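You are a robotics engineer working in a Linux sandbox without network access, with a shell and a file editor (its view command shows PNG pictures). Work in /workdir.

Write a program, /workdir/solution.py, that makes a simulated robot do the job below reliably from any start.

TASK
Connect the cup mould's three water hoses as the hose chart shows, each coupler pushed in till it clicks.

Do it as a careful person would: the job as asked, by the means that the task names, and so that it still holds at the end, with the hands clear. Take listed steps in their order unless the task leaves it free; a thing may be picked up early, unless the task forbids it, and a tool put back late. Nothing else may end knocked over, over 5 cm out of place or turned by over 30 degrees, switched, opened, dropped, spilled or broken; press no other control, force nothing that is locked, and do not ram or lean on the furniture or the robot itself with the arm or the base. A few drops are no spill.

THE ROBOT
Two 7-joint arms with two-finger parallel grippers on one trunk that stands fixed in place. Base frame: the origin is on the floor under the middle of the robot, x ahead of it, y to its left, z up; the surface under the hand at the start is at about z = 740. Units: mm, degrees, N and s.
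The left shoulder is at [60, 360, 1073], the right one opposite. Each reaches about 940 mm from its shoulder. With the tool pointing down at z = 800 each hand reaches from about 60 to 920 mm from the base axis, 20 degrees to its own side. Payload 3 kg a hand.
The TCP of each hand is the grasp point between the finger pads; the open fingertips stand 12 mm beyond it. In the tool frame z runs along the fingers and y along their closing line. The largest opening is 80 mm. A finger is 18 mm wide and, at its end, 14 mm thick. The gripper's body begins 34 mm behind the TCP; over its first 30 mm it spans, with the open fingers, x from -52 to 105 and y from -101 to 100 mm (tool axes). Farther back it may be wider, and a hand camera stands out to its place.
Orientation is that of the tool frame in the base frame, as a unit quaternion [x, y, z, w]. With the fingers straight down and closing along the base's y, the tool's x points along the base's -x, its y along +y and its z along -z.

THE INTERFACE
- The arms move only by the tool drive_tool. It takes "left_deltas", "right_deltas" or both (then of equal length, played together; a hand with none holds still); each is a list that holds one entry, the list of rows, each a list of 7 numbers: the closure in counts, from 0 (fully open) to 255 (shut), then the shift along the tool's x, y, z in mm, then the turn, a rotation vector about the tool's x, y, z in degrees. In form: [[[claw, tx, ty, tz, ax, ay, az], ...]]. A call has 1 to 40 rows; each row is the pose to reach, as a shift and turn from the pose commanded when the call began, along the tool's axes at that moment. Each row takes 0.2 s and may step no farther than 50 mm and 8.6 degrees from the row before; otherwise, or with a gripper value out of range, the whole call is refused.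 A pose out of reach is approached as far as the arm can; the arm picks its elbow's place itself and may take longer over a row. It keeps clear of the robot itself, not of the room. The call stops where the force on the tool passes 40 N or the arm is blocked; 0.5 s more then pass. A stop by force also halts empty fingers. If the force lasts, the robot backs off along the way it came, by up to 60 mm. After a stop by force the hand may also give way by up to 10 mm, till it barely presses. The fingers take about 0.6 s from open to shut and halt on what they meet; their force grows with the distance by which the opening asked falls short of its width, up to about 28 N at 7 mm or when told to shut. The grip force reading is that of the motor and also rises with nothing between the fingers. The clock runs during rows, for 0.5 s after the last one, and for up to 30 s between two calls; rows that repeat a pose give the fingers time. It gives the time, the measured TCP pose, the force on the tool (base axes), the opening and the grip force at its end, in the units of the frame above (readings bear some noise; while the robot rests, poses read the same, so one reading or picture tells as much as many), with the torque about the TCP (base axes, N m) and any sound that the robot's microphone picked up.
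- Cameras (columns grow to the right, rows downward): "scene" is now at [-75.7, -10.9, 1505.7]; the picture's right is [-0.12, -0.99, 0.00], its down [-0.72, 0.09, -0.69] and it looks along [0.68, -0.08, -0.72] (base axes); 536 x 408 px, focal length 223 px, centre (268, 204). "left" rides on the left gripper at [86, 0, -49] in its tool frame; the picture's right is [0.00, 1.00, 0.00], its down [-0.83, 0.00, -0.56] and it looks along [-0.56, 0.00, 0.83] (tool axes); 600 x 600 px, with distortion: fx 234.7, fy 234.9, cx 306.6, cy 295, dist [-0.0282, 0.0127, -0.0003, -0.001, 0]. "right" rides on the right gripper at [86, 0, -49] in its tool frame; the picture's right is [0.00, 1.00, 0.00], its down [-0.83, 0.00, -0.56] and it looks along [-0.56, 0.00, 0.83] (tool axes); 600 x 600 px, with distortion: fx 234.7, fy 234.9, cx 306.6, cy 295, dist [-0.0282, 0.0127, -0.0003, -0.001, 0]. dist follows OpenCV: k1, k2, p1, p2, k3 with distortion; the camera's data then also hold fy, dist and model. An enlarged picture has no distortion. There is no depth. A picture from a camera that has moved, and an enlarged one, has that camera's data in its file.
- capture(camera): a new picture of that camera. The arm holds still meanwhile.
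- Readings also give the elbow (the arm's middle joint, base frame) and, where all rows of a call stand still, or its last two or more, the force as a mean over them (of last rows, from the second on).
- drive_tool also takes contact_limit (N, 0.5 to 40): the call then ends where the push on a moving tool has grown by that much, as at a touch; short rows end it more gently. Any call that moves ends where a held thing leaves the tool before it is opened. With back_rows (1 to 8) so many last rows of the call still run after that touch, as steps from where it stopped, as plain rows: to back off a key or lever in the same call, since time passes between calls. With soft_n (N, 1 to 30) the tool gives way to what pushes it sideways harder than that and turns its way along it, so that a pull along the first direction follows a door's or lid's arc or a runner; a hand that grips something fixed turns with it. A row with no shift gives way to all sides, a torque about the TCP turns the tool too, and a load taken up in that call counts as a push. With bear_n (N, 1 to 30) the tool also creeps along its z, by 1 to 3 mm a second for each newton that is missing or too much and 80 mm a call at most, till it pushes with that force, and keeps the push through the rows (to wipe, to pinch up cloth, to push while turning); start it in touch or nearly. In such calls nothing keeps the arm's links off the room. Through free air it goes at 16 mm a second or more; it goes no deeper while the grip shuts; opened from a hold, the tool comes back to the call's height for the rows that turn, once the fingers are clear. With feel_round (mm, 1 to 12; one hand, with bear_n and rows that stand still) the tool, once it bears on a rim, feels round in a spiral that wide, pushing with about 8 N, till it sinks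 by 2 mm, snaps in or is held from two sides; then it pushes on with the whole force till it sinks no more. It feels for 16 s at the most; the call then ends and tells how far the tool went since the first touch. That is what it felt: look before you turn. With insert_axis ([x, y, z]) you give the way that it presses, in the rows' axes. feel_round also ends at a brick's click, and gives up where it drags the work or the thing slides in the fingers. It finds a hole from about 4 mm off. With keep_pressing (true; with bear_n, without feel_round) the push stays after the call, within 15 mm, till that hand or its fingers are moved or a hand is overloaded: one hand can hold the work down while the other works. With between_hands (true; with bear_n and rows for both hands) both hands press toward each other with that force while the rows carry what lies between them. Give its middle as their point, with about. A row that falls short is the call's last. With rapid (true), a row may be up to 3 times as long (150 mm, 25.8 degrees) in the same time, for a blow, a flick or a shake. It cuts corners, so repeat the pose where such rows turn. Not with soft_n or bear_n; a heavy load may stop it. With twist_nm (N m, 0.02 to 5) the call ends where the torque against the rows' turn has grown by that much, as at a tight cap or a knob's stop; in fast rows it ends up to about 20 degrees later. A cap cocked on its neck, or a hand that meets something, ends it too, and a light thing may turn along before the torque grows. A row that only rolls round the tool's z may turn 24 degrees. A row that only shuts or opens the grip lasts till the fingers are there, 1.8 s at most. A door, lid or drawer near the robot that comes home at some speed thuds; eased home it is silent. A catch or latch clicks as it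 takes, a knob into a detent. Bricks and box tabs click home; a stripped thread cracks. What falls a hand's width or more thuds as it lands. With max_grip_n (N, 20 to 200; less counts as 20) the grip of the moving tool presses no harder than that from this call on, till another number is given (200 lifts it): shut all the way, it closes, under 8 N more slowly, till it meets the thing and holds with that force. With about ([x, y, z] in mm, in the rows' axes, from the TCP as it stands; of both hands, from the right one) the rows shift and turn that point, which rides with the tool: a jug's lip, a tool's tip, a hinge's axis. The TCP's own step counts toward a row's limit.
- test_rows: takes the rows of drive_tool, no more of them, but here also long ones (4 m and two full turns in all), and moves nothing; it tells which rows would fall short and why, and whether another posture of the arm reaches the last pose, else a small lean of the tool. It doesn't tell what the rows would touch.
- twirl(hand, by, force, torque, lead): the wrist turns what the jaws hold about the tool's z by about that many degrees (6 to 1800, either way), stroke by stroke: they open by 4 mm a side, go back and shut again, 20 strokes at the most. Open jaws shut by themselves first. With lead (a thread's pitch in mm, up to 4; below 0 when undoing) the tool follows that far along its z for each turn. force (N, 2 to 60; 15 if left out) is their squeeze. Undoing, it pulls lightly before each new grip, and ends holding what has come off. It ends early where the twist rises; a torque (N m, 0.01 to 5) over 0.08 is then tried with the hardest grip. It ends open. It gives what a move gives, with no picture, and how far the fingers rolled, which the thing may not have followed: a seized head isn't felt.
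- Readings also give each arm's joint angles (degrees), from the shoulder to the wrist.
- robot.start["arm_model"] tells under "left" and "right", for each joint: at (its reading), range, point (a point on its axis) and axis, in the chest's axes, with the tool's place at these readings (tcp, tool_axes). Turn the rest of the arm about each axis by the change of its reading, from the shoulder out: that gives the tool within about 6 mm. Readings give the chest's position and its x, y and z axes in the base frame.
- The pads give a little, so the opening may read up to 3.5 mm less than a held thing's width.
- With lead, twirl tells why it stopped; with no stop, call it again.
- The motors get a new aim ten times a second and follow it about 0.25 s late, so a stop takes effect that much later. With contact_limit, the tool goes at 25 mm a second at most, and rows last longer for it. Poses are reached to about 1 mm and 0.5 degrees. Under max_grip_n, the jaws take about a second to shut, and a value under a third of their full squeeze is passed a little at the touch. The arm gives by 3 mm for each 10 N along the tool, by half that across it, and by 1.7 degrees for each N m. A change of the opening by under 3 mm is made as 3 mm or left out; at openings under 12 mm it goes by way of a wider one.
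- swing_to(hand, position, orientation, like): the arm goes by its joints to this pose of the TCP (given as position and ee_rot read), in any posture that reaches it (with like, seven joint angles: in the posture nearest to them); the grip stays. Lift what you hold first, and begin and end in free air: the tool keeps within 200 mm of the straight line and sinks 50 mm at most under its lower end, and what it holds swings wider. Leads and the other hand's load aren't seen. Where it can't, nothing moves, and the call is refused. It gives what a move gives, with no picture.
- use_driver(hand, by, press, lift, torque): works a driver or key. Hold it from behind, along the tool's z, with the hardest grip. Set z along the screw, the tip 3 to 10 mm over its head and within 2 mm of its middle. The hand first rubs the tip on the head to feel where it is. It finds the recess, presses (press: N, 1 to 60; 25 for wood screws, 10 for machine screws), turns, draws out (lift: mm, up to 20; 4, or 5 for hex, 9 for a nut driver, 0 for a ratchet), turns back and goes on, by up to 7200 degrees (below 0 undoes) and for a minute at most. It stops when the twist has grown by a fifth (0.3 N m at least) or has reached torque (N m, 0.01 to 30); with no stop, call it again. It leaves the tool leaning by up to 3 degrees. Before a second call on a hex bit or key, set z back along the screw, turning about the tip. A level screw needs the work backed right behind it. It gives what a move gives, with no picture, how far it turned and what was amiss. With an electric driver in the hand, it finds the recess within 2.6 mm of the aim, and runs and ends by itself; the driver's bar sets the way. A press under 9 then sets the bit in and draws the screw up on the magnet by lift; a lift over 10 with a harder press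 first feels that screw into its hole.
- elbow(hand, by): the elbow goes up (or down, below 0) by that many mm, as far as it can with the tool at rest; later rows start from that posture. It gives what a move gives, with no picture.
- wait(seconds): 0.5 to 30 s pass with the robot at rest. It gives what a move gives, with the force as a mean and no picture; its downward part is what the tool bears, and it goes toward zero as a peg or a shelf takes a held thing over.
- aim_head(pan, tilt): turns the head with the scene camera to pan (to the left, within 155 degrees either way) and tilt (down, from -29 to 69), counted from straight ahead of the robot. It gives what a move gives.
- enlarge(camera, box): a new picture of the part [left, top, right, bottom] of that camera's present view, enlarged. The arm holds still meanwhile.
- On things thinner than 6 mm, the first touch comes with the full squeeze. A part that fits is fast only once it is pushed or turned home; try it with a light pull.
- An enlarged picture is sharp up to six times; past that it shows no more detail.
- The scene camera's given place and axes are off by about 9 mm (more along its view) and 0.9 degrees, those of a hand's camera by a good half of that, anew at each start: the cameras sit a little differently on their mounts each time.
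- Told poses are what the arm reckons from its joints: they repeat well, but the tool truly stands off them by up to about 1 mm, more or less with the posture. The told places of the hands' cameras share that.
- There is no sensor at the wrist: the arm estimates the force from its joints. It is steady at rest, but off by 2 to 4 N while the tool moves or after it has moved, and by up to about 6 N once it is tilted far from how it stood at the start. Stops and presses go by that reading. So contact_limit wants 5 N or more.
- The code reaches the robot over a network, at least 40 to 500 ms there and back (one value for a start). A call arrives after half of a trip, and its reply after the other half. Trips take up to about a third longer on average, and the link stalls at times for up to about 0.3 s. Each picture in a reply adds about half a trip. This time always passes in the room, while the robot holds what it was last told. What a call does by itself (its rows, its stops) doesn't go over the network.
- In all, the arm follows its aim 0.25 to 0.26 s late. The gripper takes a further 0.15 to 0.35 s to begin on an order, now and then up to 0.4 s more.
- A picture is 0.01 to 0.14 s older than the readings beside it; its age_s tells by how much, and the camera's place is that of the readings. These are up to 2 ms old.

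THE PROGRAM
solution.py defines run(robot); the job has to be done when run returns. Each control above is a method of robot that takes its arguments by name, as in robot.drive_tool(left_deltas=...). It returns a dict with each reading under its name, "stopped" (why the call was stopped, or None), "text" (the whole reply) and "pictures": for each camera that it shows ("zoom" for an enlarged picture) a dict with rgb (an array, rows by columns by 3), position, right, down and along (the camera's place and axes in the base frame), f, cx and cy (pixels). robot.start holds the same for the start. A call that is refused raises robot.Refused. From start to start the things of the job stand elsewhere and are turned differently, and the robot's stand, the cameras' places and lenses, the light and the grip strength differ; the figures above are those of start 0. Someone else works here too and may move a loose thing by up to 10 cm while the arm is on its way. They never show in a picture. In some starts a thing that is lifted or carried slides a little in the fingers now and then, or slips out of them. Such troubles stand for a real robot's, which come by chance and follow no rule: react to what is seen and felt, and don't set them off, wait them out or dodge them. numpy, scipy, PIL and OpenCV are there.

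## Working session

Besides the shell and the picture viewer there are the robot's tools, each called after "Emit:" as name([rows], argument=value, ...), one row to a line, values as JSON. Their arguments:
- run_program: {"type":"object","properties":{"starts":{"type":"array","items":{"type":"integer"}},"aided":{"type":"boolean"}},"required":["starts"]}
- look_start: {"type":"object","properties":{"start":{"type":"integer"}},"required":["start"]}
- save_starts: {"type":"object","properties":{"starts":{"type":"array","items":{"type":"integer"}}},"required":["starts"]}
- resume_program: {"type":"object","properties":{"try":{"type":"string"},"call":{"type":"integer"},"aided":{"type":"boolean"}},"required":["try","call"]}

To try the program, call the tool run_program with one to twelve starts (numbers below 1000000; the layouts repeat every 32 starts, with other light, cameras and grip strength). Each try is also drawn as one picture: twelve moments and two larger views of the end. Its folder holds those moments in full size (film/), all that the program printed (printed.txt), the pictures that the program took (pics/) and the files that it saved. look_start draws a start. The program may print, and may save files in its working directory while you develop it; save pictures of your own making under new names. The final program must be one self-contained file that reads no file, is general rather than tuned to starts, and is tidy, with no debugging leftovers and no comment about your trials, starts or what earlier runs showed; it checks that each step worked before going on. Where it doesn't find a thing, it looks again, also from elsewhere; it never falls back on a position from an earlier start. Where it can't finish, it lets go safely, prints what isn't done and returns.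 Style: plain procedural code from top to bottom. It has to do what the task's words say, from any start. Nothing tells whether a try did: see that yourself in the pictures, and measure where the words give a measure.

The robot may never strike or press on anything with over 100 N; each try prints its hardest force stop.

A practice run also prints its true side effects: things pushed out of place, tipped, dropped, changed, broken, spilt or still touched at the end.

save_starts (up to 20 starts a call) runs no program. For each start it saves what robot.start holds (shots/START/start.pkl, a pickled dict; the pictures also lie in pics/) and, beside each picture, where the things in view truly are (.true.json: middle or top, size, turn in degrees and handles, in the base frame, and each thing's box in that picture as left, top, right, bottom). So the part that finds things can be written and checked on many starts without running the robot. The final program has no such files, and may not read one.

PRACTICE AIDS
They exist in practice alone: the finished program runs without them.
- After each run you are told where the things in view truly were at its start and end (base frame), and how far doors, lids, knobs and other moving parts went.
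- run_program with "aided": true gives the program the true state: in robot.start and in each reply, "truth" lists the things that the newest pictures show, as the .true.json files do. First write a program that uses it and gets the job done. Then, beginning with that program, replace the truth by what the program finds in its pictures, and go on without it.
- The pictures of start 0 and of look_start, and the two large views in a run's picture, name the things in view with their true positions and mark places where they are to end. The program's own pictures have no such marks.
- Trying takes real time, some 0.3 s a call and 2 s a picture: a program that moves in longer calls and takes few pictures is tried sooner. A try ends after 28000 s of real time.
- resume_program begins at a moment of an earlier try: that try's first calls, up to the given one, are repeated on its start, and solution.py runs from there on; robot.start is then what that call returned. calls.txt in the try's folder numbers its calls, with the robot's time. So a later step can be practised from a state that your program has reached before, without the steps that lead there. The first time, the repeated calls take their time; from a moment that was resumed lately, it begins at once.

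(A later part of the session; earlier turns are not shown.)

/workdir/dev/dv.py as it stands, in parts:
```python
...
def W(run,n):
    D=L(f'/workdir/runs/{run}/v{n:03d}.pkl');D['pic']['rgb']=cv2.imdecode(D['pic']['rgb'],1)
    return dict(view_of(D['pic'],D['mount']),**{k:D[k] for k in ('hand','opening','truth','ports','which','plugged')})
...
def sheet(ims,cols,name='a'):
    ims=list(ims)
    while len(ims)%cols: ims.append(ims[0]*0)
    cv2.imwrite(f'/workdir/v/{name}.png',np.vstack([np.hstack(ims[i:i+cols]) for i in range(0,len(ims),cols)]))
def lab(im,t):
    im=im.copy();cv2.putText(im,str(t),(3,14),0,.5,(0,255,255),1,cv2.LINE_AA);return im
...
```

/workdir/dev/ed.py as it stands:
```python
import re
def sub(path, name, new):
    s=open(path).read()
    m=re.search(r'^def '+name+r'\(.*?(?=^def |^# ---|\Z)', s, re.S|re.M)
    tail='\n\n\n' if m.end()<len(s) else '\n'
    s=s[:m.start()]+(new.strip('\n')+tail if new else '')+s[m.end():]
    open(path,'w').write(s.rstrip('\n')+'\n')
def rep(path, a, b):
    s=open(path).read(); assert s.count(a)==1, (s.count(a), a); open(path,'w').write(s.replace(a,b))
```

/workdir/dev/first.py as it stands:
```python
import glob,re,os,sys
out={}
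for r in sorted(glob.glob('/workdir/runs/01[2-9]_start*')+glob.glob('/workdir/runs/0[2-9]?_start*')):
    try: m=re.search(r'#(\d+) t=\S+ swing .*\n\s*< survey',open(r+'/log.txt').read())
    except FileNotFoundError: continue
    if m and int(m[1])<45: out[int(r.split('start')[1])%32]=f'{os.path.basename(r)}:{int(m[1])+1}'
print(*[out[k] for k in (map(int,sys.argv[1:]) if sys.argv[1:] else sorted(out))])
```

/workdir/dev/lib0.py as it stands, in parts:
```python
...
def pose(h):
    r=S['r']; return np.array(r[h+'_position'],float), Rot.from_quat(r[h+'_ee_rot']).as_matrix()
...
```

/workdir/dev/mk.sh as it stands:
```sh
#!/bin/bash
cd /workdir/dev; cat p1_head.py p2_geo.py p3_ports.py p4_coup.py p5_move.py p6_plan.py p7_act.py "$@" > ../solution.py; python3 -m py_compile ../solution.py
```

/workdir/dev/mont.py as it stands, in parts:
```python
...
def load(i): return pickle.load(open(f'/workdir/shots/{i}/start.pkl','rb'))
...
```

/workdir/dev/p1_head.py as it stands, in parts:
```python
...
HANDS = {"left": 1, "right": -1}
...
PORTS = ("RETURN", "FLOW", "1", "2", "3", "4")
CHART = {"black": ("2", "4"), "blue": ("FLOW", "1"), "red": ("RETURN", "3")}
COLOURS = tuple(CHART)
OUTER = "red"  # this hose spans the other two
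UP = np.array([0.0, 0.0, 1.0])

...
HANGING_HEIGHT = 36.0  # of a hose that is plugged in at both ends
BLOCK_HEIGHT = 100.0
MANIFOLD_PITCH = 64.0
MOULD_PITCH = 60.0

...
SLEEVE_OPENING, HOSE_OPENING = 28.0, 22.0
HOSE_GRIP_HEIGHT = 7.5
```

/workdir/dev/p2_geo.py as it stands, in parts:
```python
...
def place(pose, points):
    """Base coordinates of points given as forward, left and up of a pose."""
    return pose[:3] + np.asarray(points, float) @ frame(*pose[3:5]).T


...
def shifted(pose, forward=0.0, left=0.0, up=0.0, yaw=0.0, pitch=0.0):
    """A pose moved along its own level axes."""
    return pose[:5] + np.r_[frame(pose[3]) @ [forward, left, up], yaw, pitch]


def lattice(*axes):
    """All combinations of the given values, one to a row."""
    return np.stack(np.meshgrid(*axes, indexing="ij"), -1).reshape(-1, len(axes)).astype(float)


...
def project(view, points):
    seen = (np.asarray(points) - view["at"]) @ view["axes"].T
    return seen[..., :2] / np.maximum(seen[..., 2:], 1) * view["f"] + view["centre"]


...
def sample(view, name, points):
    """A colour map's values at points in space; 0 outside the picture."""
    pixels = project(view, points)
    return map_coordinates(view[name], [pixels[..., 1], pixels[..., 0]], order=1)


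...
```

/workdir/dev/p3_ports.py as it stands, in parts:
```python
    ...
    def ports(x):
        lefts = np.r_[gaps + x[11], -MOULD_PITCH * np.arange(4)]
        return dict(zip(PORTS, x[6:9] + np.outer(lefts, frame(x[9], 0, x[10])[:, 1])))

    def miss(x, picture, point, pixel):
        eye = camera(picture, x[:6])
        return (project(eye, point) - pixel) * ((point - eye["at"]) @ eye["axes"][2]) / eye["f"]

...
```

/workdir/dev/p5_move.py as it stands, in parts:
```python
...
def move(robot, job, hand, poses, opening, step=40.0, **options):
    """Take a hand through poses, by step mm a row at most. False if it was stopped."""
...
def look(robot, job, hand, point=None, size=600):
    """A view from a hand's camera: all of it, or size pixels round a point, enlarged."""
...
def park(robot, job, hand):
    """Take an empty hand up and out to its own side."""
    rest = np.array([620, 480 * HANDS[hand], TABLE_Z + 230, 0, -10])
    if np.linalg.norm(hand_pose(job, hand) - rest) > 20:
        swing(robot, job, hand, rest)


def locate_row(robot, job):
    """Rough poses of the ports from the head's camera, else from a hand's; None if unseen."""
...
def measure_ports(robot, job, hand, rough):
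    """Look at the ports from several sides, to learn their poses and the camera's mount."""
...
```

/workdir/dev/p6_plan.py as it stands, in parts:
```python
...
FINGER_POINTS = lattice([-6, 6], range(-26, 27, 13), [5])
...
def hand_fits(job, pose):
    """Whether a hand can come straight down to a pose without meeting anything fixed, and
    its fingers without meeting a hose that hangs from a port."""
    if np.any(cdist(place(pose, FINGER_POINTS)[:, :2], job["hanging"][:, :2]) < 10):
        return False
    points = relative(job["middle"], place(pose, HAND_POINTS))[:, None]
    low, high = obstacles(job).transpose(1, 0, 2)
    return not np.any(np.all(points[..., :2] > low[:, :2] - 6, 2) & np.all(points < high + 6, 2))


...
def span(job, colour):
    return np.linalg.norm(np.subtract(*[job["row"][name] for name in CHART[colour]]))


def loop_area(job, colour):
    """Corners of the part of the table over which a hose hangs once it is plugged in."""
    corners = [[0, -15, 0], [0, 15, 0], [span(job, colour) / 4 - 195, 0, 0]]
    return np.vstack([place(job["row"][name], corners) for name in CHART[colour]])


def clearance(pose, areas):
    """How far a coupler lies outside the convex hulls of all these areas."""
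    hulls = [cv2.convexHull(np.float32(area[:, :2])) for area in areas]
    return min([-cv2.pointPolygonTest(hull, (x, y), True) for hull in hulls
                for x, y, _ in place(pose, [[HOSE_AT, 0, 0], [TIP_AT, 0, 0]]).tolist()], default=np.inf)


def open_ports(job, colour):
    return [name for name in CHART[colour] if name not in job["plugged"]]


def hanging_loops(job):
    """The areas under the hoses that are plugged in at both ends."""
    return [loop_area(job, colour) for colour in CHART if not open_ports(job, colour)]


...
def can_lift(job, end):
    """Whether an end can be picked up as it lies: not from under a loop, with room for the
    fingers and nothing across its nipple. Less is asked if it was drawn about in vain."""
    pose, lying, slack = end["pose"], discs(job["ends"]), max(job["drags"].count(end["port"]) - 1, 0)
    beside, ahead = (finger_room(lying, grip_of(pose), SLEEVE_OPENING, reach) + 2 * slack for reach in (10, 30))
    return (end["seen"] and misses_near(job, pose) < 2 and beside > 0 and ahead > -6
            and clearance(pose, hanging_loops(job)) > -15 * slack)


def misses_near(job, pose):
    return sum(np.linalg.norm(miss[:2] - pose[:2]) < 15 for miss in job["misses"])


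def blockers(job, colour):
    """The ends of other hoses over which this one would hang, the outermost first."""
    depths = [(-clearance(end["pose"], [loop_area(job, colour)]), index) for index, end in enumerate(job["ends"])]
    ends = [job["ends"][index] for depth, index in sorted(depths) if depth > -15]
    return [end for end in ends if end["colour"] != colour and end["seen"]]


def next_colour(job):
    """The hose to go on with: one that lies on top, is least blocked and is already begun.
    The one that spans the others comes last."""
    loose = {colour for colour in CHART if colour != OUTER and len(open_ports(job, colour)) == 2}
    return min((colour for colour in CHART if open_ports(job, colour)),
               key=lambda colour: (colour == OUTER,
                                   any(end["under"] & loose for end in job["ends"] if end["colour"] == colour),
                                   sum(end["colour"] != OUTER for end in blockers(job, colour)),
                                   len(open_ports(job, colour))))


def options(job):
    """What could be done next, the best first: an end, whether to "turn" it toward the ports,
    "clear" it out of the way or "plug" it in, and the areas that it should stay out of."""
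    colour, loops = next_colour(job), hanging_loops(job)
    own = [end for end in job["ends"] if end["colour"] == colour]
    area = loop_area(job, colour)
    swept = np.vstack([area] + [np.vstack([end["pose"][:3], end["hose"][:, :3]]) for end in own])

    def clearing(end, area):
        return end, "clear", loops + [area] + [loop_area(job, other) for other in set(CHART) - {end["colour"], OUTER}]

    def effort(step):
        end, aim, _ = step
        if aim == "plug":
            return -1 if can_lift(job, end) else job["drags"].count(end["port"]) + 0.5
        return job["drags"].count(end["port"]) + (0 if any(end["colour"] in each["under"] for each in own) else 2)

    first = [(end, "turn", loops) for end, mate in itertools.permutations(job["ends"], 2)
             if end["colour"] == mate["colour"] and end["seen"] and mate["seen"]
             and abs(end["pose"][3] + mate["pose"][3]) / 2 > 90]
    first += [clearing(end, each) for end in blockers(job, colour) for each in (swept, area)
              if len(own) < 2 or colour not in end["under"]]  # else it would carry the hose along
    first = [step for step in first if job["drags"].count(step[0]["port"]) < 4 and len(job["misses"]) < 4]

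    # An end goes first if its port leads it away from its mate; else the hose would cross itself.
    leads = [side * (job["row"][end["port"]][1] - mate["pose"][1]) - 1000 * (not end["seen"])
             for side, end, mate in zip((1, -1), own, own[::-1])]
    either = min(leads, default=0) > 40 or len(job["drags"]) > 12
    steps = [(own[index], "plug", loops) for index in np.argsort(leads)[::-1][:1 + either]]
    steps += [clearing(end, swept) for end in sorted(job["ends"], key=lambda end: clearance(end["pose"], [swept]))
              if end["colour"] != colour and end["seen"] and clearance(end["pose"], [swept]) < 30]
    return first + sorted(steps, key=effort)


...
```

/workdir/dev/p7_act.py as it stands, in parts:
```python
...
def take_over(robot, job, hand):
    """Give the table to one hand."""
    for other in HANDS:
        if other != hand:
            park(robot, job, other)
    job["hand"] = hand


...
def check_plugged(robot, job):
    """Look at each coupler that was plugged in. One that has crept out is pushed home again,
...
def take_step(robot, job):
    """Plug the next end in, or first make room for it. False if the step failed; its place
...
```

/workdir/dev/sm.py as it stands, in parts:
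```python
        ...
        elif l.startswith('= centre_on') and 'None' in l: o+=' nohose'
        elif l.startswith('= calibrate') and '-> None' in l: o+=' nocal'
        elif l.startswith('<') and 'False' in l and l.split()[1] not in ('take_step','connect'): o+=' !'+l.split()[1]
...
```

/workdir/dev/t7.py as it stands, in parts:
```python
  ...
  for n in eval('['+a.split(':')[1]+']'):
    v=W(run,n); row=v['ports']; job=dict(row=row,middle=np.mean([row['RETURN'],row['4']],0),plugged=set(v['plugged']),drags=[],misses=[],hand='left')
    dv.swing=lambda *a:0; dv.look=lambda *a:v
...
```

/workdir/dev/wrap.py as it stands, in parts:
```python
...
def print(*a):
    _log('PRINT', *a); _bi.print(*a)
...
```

View /workdir/v/a.png

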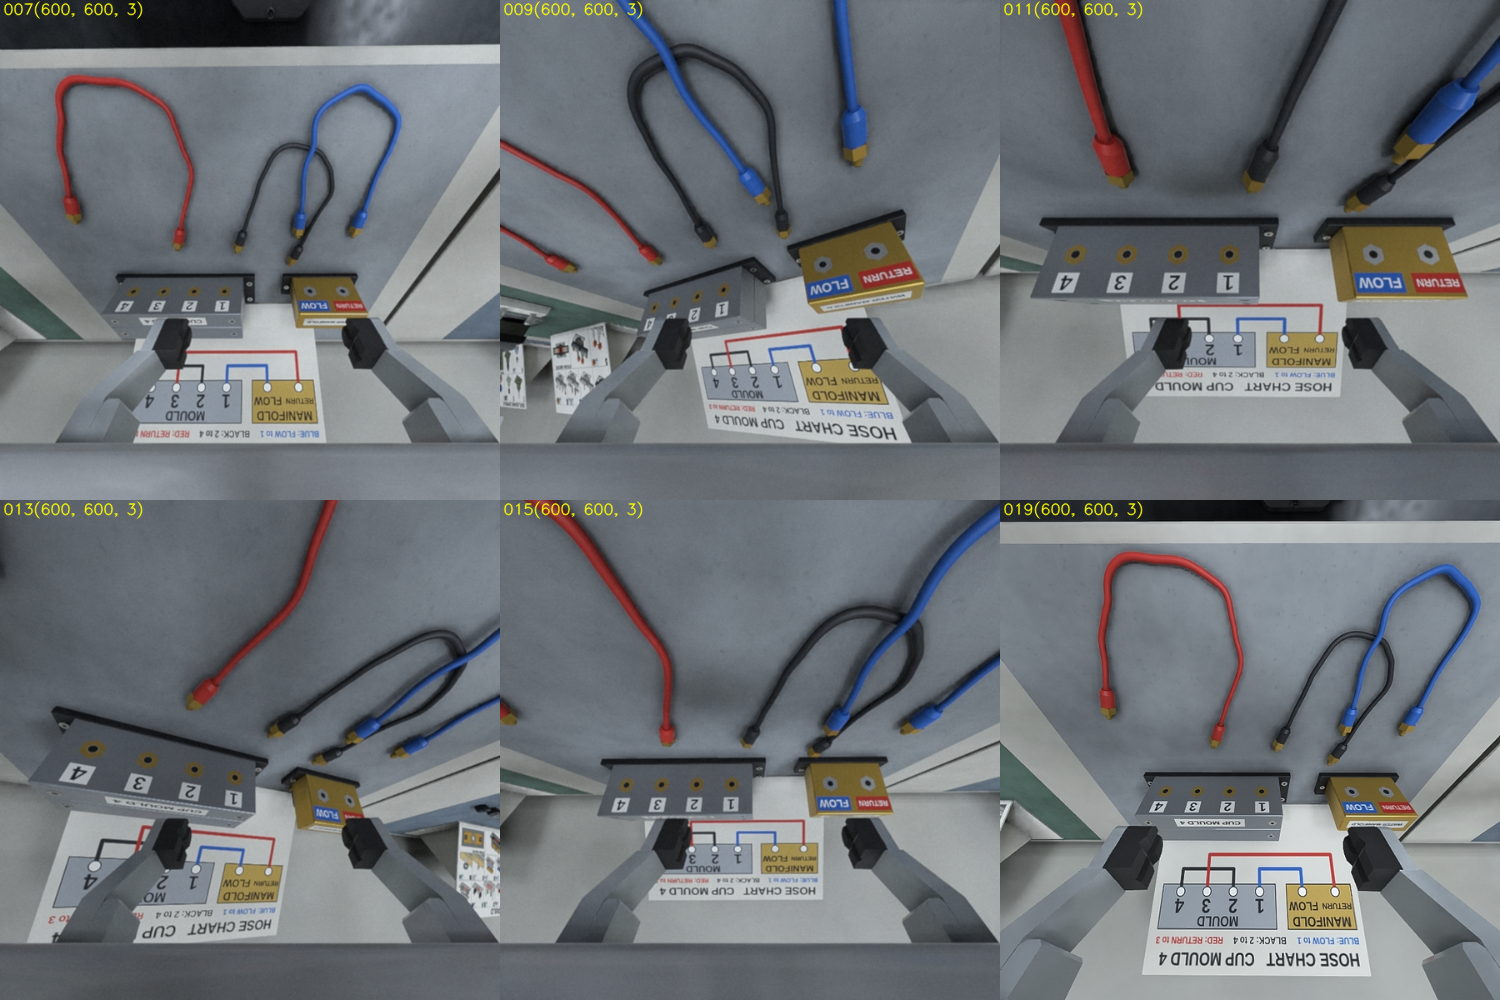

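```bash
cd /workdir/dev; mkdir -p old2; cp p?_*.py main.py old2/; cat >> p3_ports.py <<'E'


def read_chart(view, middle):
    """The left and the right port of each hose, or None. The chart stands behind the ports
    and draws them in their order, with a line in its hose's colour coming down from each."""
    lefts = range(300, -300, -1)
    points = place(middle, lattice([CHART_AT], lefts, range(20, 200))).reshape(len(lefts), -1, 3)
    shown = np.array([sample(view, colour, points) for colour in COLOURS])
    readings = []
    for line in np.where(shown.max(0) > 0.4, shown.argmax(0), -1).T:
        crossed = [COLOURS[index] for index, run in itertools.groupby(line) if index >= 0 and 2 < len(list(run)) < 14]
        if sorted(crossed) == sorted(2 * COLOURS):
            readings.append(crossed)
    best = max(readings, key=readings.count, default=None)
    if readings.count(best) < 10:
        return None
    return {colour: [name for name, drawn in zip(PORTS, best) if drawn == colour] for colour in COLOURS}
E
python3 - <<'E'
from ed import *
rep('p1_head.py','BLOCK_HEIGHT = 100.0\n','BLOCK_HEIGHT = 100.0\nCHART_AT = 200.0  # behind the ports\n')
E
cat > t14.py <<'E'
from dv import *
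import collections
res=collections.defaultdict(collections.Counter)
for run in sorted(os.path.basename(r) for r in glob.glob('/workdir/runs/01[4-7]_*')):
    fs=sorted(glob.glob(f'/workdir/runs/{run}/v0*.pkl'))[:11]
    if len(fs)<11: continue
    row=W(run,int(fs[-1][-7:-4]))['ports']
    if not row: continue
    for k,f in enumerate(fs):
        c=read_chart(W(run,int(f[-7:-4])),np.mean([row['RETURN'],row['4']],0))
        res[k]['none' if c is None else 'ok' if {a:tuple(b) for a,b in c.items()}=={"black": ("2", "4"), "blue": ("FLOW", "1"), "red": ("RETURN", "3")} else 'WRONG '+run+str(c)]+=1
for k in res: print(k,dict(res[k]))
E
python3 t14.py; python3 - <<'E'
import json,glob
for f in sorted(glob.glob('/workdir/shots/*/pics/*scene*.true.json'))[:40]:
    T=json.load(open(f)); T=T if isinstance(T,list) else T.get('things',T)
    c=[t for t in T if t['name']=='hose chart']; m=[t for t in T if 'mould' in t['name'] or 'manifold' in t['name']]
    print(f.split('/')[3],[(t.get('centre'),t.get('turn')) for t in c],[(t['name'],t.get('centre')) for t in m][:2],end=' | ')
E
```

```text
0 {'ok': 23, 'none': 14}
1 {'none': 37}
2 {'none': 36, 'ok': 1}
3 {'none': 37}
4 {'ok': 12, 'none': 25}
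5 {'none': 15, 'ok': 22}
6 {'none': 37}
7 {'none': 36, 'ok': 1}
8 {'none': 37}
9 {'none': 25, 'ok': 12}
10 {'ok': 21, 'none': 16}
0 [] [] | 1 [] [] | 10 [] [] | 11 [] [] | 12 [([937.0, -70.0, 873.0], None)] [] | 13 [] [] | 14 [([938.0, 35.0, 873.0], None)] [] | 15 [] [] | 16 [([942.0, -27.0, 873.0], None)] [] | 17 [([936.0, 23.0, 873.0], None)] [] | 18 [] [] | 19 [([894.0, 74.0, 873.0], None)] [] | 2 [] [] | 20 [] [] | 21 [] [] | 22 [] [] | 23 [] [] | 24 [] [] | 25 [([937.0, 11.0, 873.0], None)] [] | 26 [] [] | 27 [([940.0, -95.0, 873.0], None)] [] | 28 [] [] | 29 [] [] | 3 [] [] | 30 [] [] | 31 [] [] | 4 [] [] | 5 [] [] | 6 [] [] | 7 [] [] | 8 [] [] | 9 [] [] | 
```

```bash
cd /workdir/dev; cat > t15.py <<'E'
from dv import *
ims=[]
for run in sorted(os.path.basename(r) for r in glob.glob('/workdir/runs/01[5-7]_*')):
    fs=sorted(glob.glob(f'/workdir/runs/{run}/v0*.pkl'))[:11]
    if len(fs)<11: continue
    row=W(run,int(fs[-1][-7:-4]))['ports']
    if not row: continue
    m=np.mean([row['RETURN'],row['4']],0); v=W(run,int(fs[5][-7:-4]))
    g=place(m,lattice([CHART_AT],range(300,-300,-2),range(200,20,-2))).reshape(300,-1,3).transpose(1,0,2)
    px=project(v,g).astype(np.float32); im=cv2.remap(v['picture']['rgb'][:,:,::-1].copy(),px[...,0],px[...,1],1)
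    ims.append(lab(im,run[9:]+(' ok' if read_chart(v,m) else ' none')))
sheet(ims[:25],5)
E
python3 t15.py
```

```text
(no output)
```

View /workdir/v/a.png

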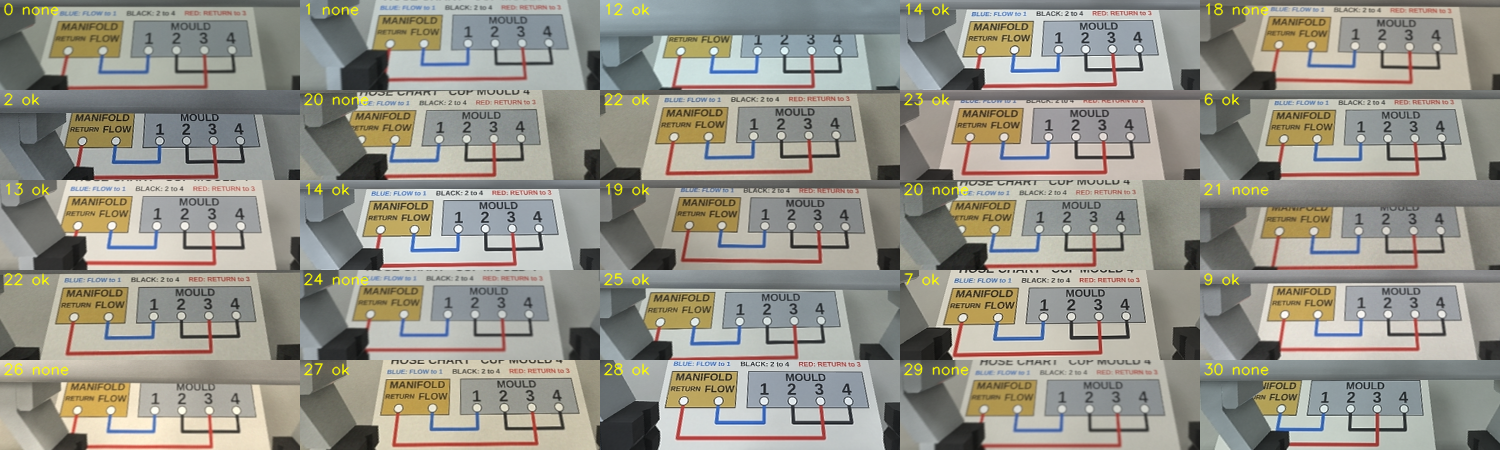

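```bash
cd /workdir/dev; python3 - <<'E'
from ed import *
import re
rep('p1_head.py','''CHART = {"black": ("2", "4"), "blue": ("FLOW", "1"), "red": ("RETURN", "3")}
COLOURS = tuple(CHART)
OUTER = "red"  # this hose spans the other two
''','''COLOURS = ("black", "blue", "red")
''')
for f in ('p4_coup.py','p6_plan.py','p7_act.py','main.py'):
    s=open(f).read()
    s=s.replace('CHART[','job["chart"][')
    s=re.sub(r'\bCHART\b','COLOURS',s)
    s=re.sub(r'\bOUTER\b','job["outer"]',s)
    open(f,'w').write(s)
open('p5_move.py','a').write('''

def look_at_chart(robot, job):
    """The hose chart as read with a hand's camera, from other sides too if need be; or None."""
    hand, middle = job["hand"], job["middle"]
    for (back, size), left in itertools.product(((200, 260), (120, 300), (200, 400)), (0, 70, -70)):
        move(robot, job, hand, [shifted(middle, -back, left, 200, 0, 30)], 80)
        chart = read_chart(look(robot, job, hand, place(middle, [CHART_AT, left, 90]), size), middle)
        if chart:
            return chart
    return None
''')
sub('p6_plan.py','next_colour','''def next_colour(job):
    """The hose to go on with: one that lies on top, is least blocked and is already begun.
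    The one that spans the others comes last."""
    loose = {colour for colour in job["inner"] if len(open_ports(job, colour)) == 2}
    return min((colour for colour in COLOURS if open_ports(job, colour)),
               key=lambda colour: (colour not in job["inner"],
                                   any(end["under"] & loose for end in job["ends"] if end["colour"] == colour),
                                   sum(end["colour"] in job["inner"] for end in blockers(job, colour)),
                                   len(open_ports(job, colour))))


def first_ends(job, own):
    """Those of a hose's loose ends that may go first, the best first. An end's port has to
    lead it away from its mate, or the hose would cross itself, and should not cut an end of
    another inner hose off from its own port."""
    leads = []
    for side, end, mate in zip((1, -1), own, own[::-1]):
        port = job["row"][end["port"]][1]
        cuts_off = any((other["pose"][1] - port) * (job["row"][other["port"]][1] - port) < 0
                       for other in job["ends"] if other["colour"] in job["inner"] - {end["colour"]})
        leads.append(side * (port - mate["pose"][1]) - 200 * cuts_off - 1000 * (not end["seen"]))
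    either = min(leads, default=0) > 40 or stuck(job)
    return [own[index] for index in np.argsort(leads)[::-1][:1 + either]]
''')
sub('p6_plan.py','misses_near','''def misses_near(job, pose):
    return sum(np.linalg.norm(miss[:2] - pose[:2]) < 15 for miss in job["misses"])


def stuck(job):
    """Whether so many steps have failed, or led nowhere, that another way is to be tried."""
    return len(job["misses"]) > 3 or len(job["drags"]) > 10
''')
sub('p6_plan.py','options','''def options(job):
    """What could be done next, the best first: an end, whether to "turn" it toward the ports,
    "clear" it out of the way or "plug" it in, and the areas that it should stay out of."""
    colour, loops = next_colour(job), hanging_loops(job)
    own = [end for end in job["ends"] if end["colour"] == colour]
    others = [end for end in job["ends"] if end["colour"] != colour and end["seen"]]
    area = loop_area(job, colour)
    swept = np.vstack([area] + [np.vstack([end["pose"][:3], end["hose"][:, :3]]) for end in own])

    def clearing(end, area):
        return end, "clear", loops + [area] + [loop_area(job, other) for other in job["inner"] - {end["colour"]}]

    def effort(step):
        end, aim, _ = step
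        drags = job["drags"].count(end["port"])
        if aim == "plug":
            return -1 if can_lift(job, end) else drags + 0.5
        return drags + (0 if any(end["colour"] in each["under"] for each in own) else 2)

    first = [(end, "turn", loops) for end, mate in itertools.permutations(job["ends"], 2)
             if end["colour"] == mate["colour"] and end["seen"] and mate["seen"]
             and abs(end["pose"][3] + mate["pose"][3]) / 2 > 90]
    first += [clearing(end, each) for end in blockers(job, colour) for each in (swept, area)
              if len(own) < 2 or colour not in end["under"]]  # else it would carry the hose along
    first = [step for step in first if job["drags"].count(step[0]["port"]) < 4 and not stuck(job)]

    steps = [(end, "plug", loops) for end in first_ends(job, own)]
    steps += [clearing(end, swept) for end in sorted(others, key=lambda end: clearance(end["pose"], [swept]))
              if clearance(end["pose"], [swept]) < 30 or stuck(job)]
    return first + sorted(steps, key=effort)
''')
rep('p6_plan.py','''    """Whether a hand can come straight down to a pose without meeting anything fixed, and
    its fingers without meeting a hose that hangs from a port."""
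    if np.any(cdist(place(pose, FINGER_POINTS)[:, :2], job["hanging"][:, :2]) < 10):
''','''    """Whether a hand can come straight down to a pose without meeting anything fixed. Unless
    there is no other way, its fingers also keep off the hoses that hang from the ports."""
    if np.any(cdist(place(pose, FINGER_POINTS)[:, :2], job["hanging"][:, :2]) < 10) and not stuck(job):
''')
open('main.py','w').write('''

# ---------------------------------------------------------------- the job

def prepare(robot, job):
    """Find the ports, measure them with each hand and read the chart. Gives what went amiss,
    or None."""
    rough = locate_row(robot, job)
    for hand in HANDS:
        take_over(robot, job, hand)
        if not (rough and measure_ports(robot, job, hand, rough)):
            return "the ports weren't found, so no hose is connected"
    job["row"] = {name: np.mean([job["ports"][hand][name] for hand in HANDS], 0) for name in PORTS}
    job["middle"] = np.mean([job["row"][PORTS[0]], job["row"][PORTS[-1]]], 0)
    job["chart"] = look_at_chart(robot, job)
    if not job["chart"]:
        return "the chart couldn't be read, so no hose is connected"
    job["inner"] = set(sorted(COLOURS, key=lambda colour: span(job, colour))[:2])
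    return None


def connect_all(robot, job):
    """Go on step by step till every coupler has clicked and is seen to be home. Gives what is
    left undone, or None."""
    failures = 0
    for _ in range(MOST_STEPS):
        if take_step(robot, job):
            failures = 0
            job["misses"].clear()
        else:
            failures += 1
        if job["popped"] or len(job["plugged"]) == len(PORTS):
            check_plugged(robot, job)
        if len(job["plugged"]) == len(PORTS):
            return None
        if failures > MOST_FAILURES:
            break
    return ", ".join(f"the {colour} hose isn't in port {name}"
                     for colour in COLOURS for name in open_ports(job, colour))


def run(robot):
    job = {"reading": robot.start, "mounts": dict.fromkeys(HANDS, np.zeros(6)), "ports": {}, "eyes": {},
           "plugged": set(), "popped": False, "drags": [], "misses": [], "put down": []}
    for hand in HANDS:
        park(robot, job, hand)
    amiss = prepare(robot, job) or connect_all(robot, job)
    for hand in HANDS:
        park(robot, job, hand)
    print(f"Not done: {amiss}." if amiss else "All three hoses are connected.")
''')
rep('p1_head.py','HOSE_GRIP_HEIGHT = 7.5\n','HOSE_GRIP_HEIGHT = 7.5\nMOST_STEPS, MOST_FAILURES = 60, 14  # in all, and in a row\n')
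E
grep -n 'outer' p?_*.py main.py; sed -i "s/job=dict(row=row,/job=dict(chart={'black':['2','4'],'blue':['FLOW','1'],'red':['RETURN','3']},inner={'black','blue'},row=row,/" t7.py sv.py; python3 - <<'E'
import re
s=open('/workdir/dev/t7.py').read()
s=s.replace("    ims.append(lab(","    if os.environ.get('T'): print(run[9:],txt,end=' | ')\n    ims.append(lab(")
open('/workdir/dev/t7.py','w').write(s)
s=open('/workdir/dev/sm.py').read()
s=s.replace("        elif l.startswith('= calibrate')","        elif l.startswith('= read_chart') and 'black:(2 4),blue:(FLOW 1),red:(RETURN 3)' not in l: o+=' nochart'\n        elif l.startswith('= calibrate')")
open('/workdir/dev/sm.py','w').write(s)
E
T=1 python3 t7.py $(python3 first.py); ./mk.sh main.py wrap.py; cat lg.sh
```

```text
p3_ports.py:79:        return dict(zip(PORTS, x[6:9] + np.outer(lefts, frame(x[9], 0, x[10])[:, 1])))
p6_plan.py:114:    """The ends of other hoses over which this one would hang, the outermost first."""
0 plug FLOW left | 1 clear RETURN right | 2 clear RETURN right | 3 clear RETURN right | 4 clear RETURN right | 5 clear RETURN right | 6 plug 4 ['right'] | 7 clear RETURN right | 8 clear RETURN left | 9 clear RETURN right | 11 clear RETURN right | 12 plug 4 ['right'] | 13 clear RETURN right | 14 clear RETURN right | 15 clear RETURN right | 16 plug FLOW ['left'] | 17 clear RETURN right | 18 plug FLOW ['left'] | 19 clear RETURN right | 20 plug FLOW left | 21 clear RETURN right | 22 turn 2 right | 23 plug FLOW ['left'] | 24 clear RETURN right | 25 clear RETURN right | 26 clear RETURN right | 27 plug FLOW ['left', 'right'] | 28 plug 1 left | 29 clear RETURN right | 30 clear RETURN right | 31 clear RETURN right | #!/bin/bash
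sed -E "s/'stops so far[^']*',? ?//; s/\[\]//; s/ j \[[-0-9,]*\]//; s/the force on the tool //; s/; the commanded pose.*//; s/\(the readings are from after the stop\)//; s/\.,/,/g; s/\.\]/]/g" /workdir/runs/$1/log.txt
```

```bash
cd /workdir/dev; python3 - <<'E'
from ed import *
sub('p6_plan.py','next_colour','''def next_colour(job):
    """The hose to go on with: one that is least blocked, lies on top and is already begun.
    The one that spans the others comes last."""
    loose = {colour for colour in job["inner"] if len(open_ports(job, colour)) == 2}

    def rank(colour):
        blockers = ends_within(job, colour, loop_area(job, colour), 15)
        covered = any(end["under"] & loose for end in job["ends"] if end["colour"] == colour)
        return (colour not in job["inner"], sum(end["colour"] in job["inner"] for end in blockers),
                covered, len(open_ports(job, colour)))

    return min((colour for colour in COLOURS if open_ports(job, colour)), key=rank)
''')
sub('p6_plan.py','blockers','''def ends_within(job, colour, area, margin):
    """The ends of other hoses than this one that lie in or near an area, the outermost first."""
    ends = [end for end in job["ends"]
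            if end["colour"] != colour and end["seen"] and clearance(end["pose"], [area]) < margin]
    return sorted(ends, key=lambda end: -clearance(end["pose"], [area]))
''')
sub('p6_plan.py','first_ends','''def first_ends(job, own):
    """Those of a hose's loose ends that may go first, the best first. An end's port has to
    lead it away from its mate, or the hose would cross itself."""
    leads = [side * (job["row"][end["port"]][1] - mate["pose"][1]) - 1000 * (not end["seen"])
             for side, end, mate in zip((1, -1), own, own[::-1])]
    either = min(leads, default=0) > 40 or stuck(job)
    return [own[index] for index in np.argsort(leads)[::-1][:1 + either]]
''')
sub('p6_plan.py','options','''def options(job):
    """What could be done next, the best first: an end, whether to "turn" it toward the ports,
    "clear" it out of the way or "plug" it in, and the areas that it should stay out of."""
    colour, loops = next_colour(job), hanging_loops(job)
    own = [end for end in job["ends"] if end["colour"] == colour]
    area = loop_area(job, colour)
    swept = np.vstack([area] + [np.vstack([end["pose"][:3], end["hose"][:, :3]]) for end in own])

    def on_top(end):
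        return any(end["colour"] in each["under"] for each in own)

    def clearing(end, area):
        return end, "clear", loops + [area] + [loop_area(job, other) for other in job["inner"] - {end["colour"]}]

    def effort(step):
        end, aim, _ = step
        drags = job["drags"].count(end["port"])
        if aim == "plug":
            return -1 if can_lift(job, end) else drags + 0.5
        return drags + (0 if on_top(end) else 2)

    first = [(end, "turn", loops) for end, mate in itertools.permutations(job["ends"], 2)
             if end["colour"] == mate["colour"] and end["seen"] and mate["seen"]
             and abs(end["pose"][3] + mate["pose"][3]) / 2 > 90]
    in_the_way = [*filter(on_top, ends_within(job, colour, swept, 15)), *ends_within(job, colour, area, 15)]
    first += [clearing(end, each) for end in in_the_way for each in (swept, area)
              if len(own) < 2 or colour not in end["under"]]  # else it would carry the hose along
    first = [step for step in first if job["drags"].count(step[0]["port"]) < 4 and not stuck(job)]

    steps = [(end, "plug", loops) for end in first_ends(job, own)]
    steps += [clearing(end, swept) for end in ends_within(job, colour, swept, 150 if stuck(job) else 30)[::-1]]
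    return first + sorted(steps, key=effort)
''')
E
T=1 python3 t7.py $(python3 first.py); python3 t7.py $(python3 first.py 0 16 18 20 23 27 28 25)
```

```text
0 clear 1 left | 1 clear RETURN right | 2 clear RETURN right | 3 clear RETURN right | 4 clear RETURN right | 5 clear RETURN right | 6 plug 4 ['right'] | 7 clear RETURN right | 8 clear RETURN left | 9 clear RETURN right | 11 clear RETURN right | 12 plug 4 ['right'] | 13 clear RETURN right | 14 clear RETURN right | 15 clear RETURN right | 16 clear 1 left | 17 clear RETURN right | 18 clear 1 left | 19 clear RETURN right | 20 clear FLOW left | 21 clear RETURN right | 22 turn 2 right | 23 clear 1 left | 24 clear RETURN right | 25 clear RETURN right | 26 clear RETURN right | 27 clear 1 right | 28 clear 1 left | 29 clear RETURN right | 30 clear RETURN right | 31 clear RETURN right | 
```

View /workdir/v/a.png

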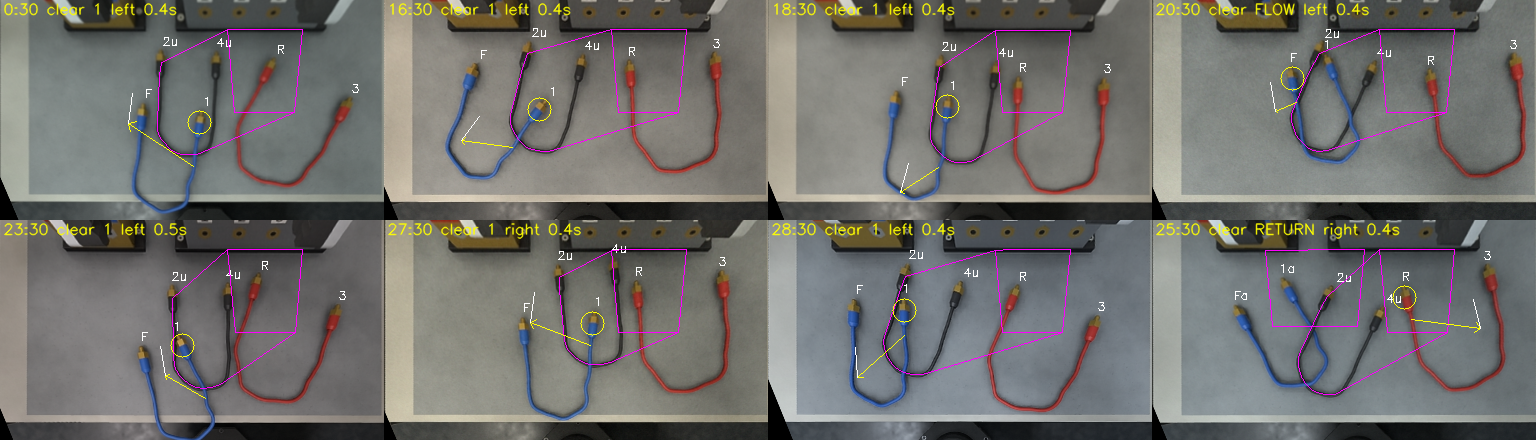

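```bash
cd /workdir/dev; python3 - <<'E'
from ed import *
rep('p6_plan.py','''    in_the_way = [*filter(on_top, ends_within(job, colour, swept, 15)), *ends_within(job, colour, area, 15)]
    first += [clearing(end, each) for end in in_the_way for each in (swept, area)
              if len(own) < 2 or colour not in end["under"]]  # else it would carry the hose along
''','''    # An end that lies under this hose would carry it along. One that lies on it needs room
    # beside it, so its mate makes way.
    in_the_way = [*filter(on_top, ends_within(job, colour, swept, 15)), *ends_within(job, colour, area, 15)]
    in_the_way = [end for end in in_the_way if len(own) < 2 or colour not in end["under"]]
    beside = np.vstack([swept + [0, 90, 0], swept - [0, 90, 0]])
    for mate, end in itertools.combinations(ends_within(job, colour, beside, 5), 2):
        if mate["colour"] == end["colour"] and on_top(end) and any(end is each for each in in_the_way):
            first.append(clearing(mate, beside))
    first += [clearing(end, each) for end in in_the_way for each in (swept, area)]
''')
E
T=1 python3 t7.py $(python3 first.py 0 16 18 20 23 27 28 25 15 30 8 12); ./mk.sh main.py wrap.py
```

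```text
0 clear FLOW left | 16 clear FLOW left | 18 clear FLOW left | 20 clear FLOW left | 23 clear FLOW left | 27 clear FLOW left | 28 clear FLOW left | 25 clear RETURN right | 15 clear 3 right | 30 clear 3 right | 8 clear RETURN left | 12 plug 4 ['right'] | 
```

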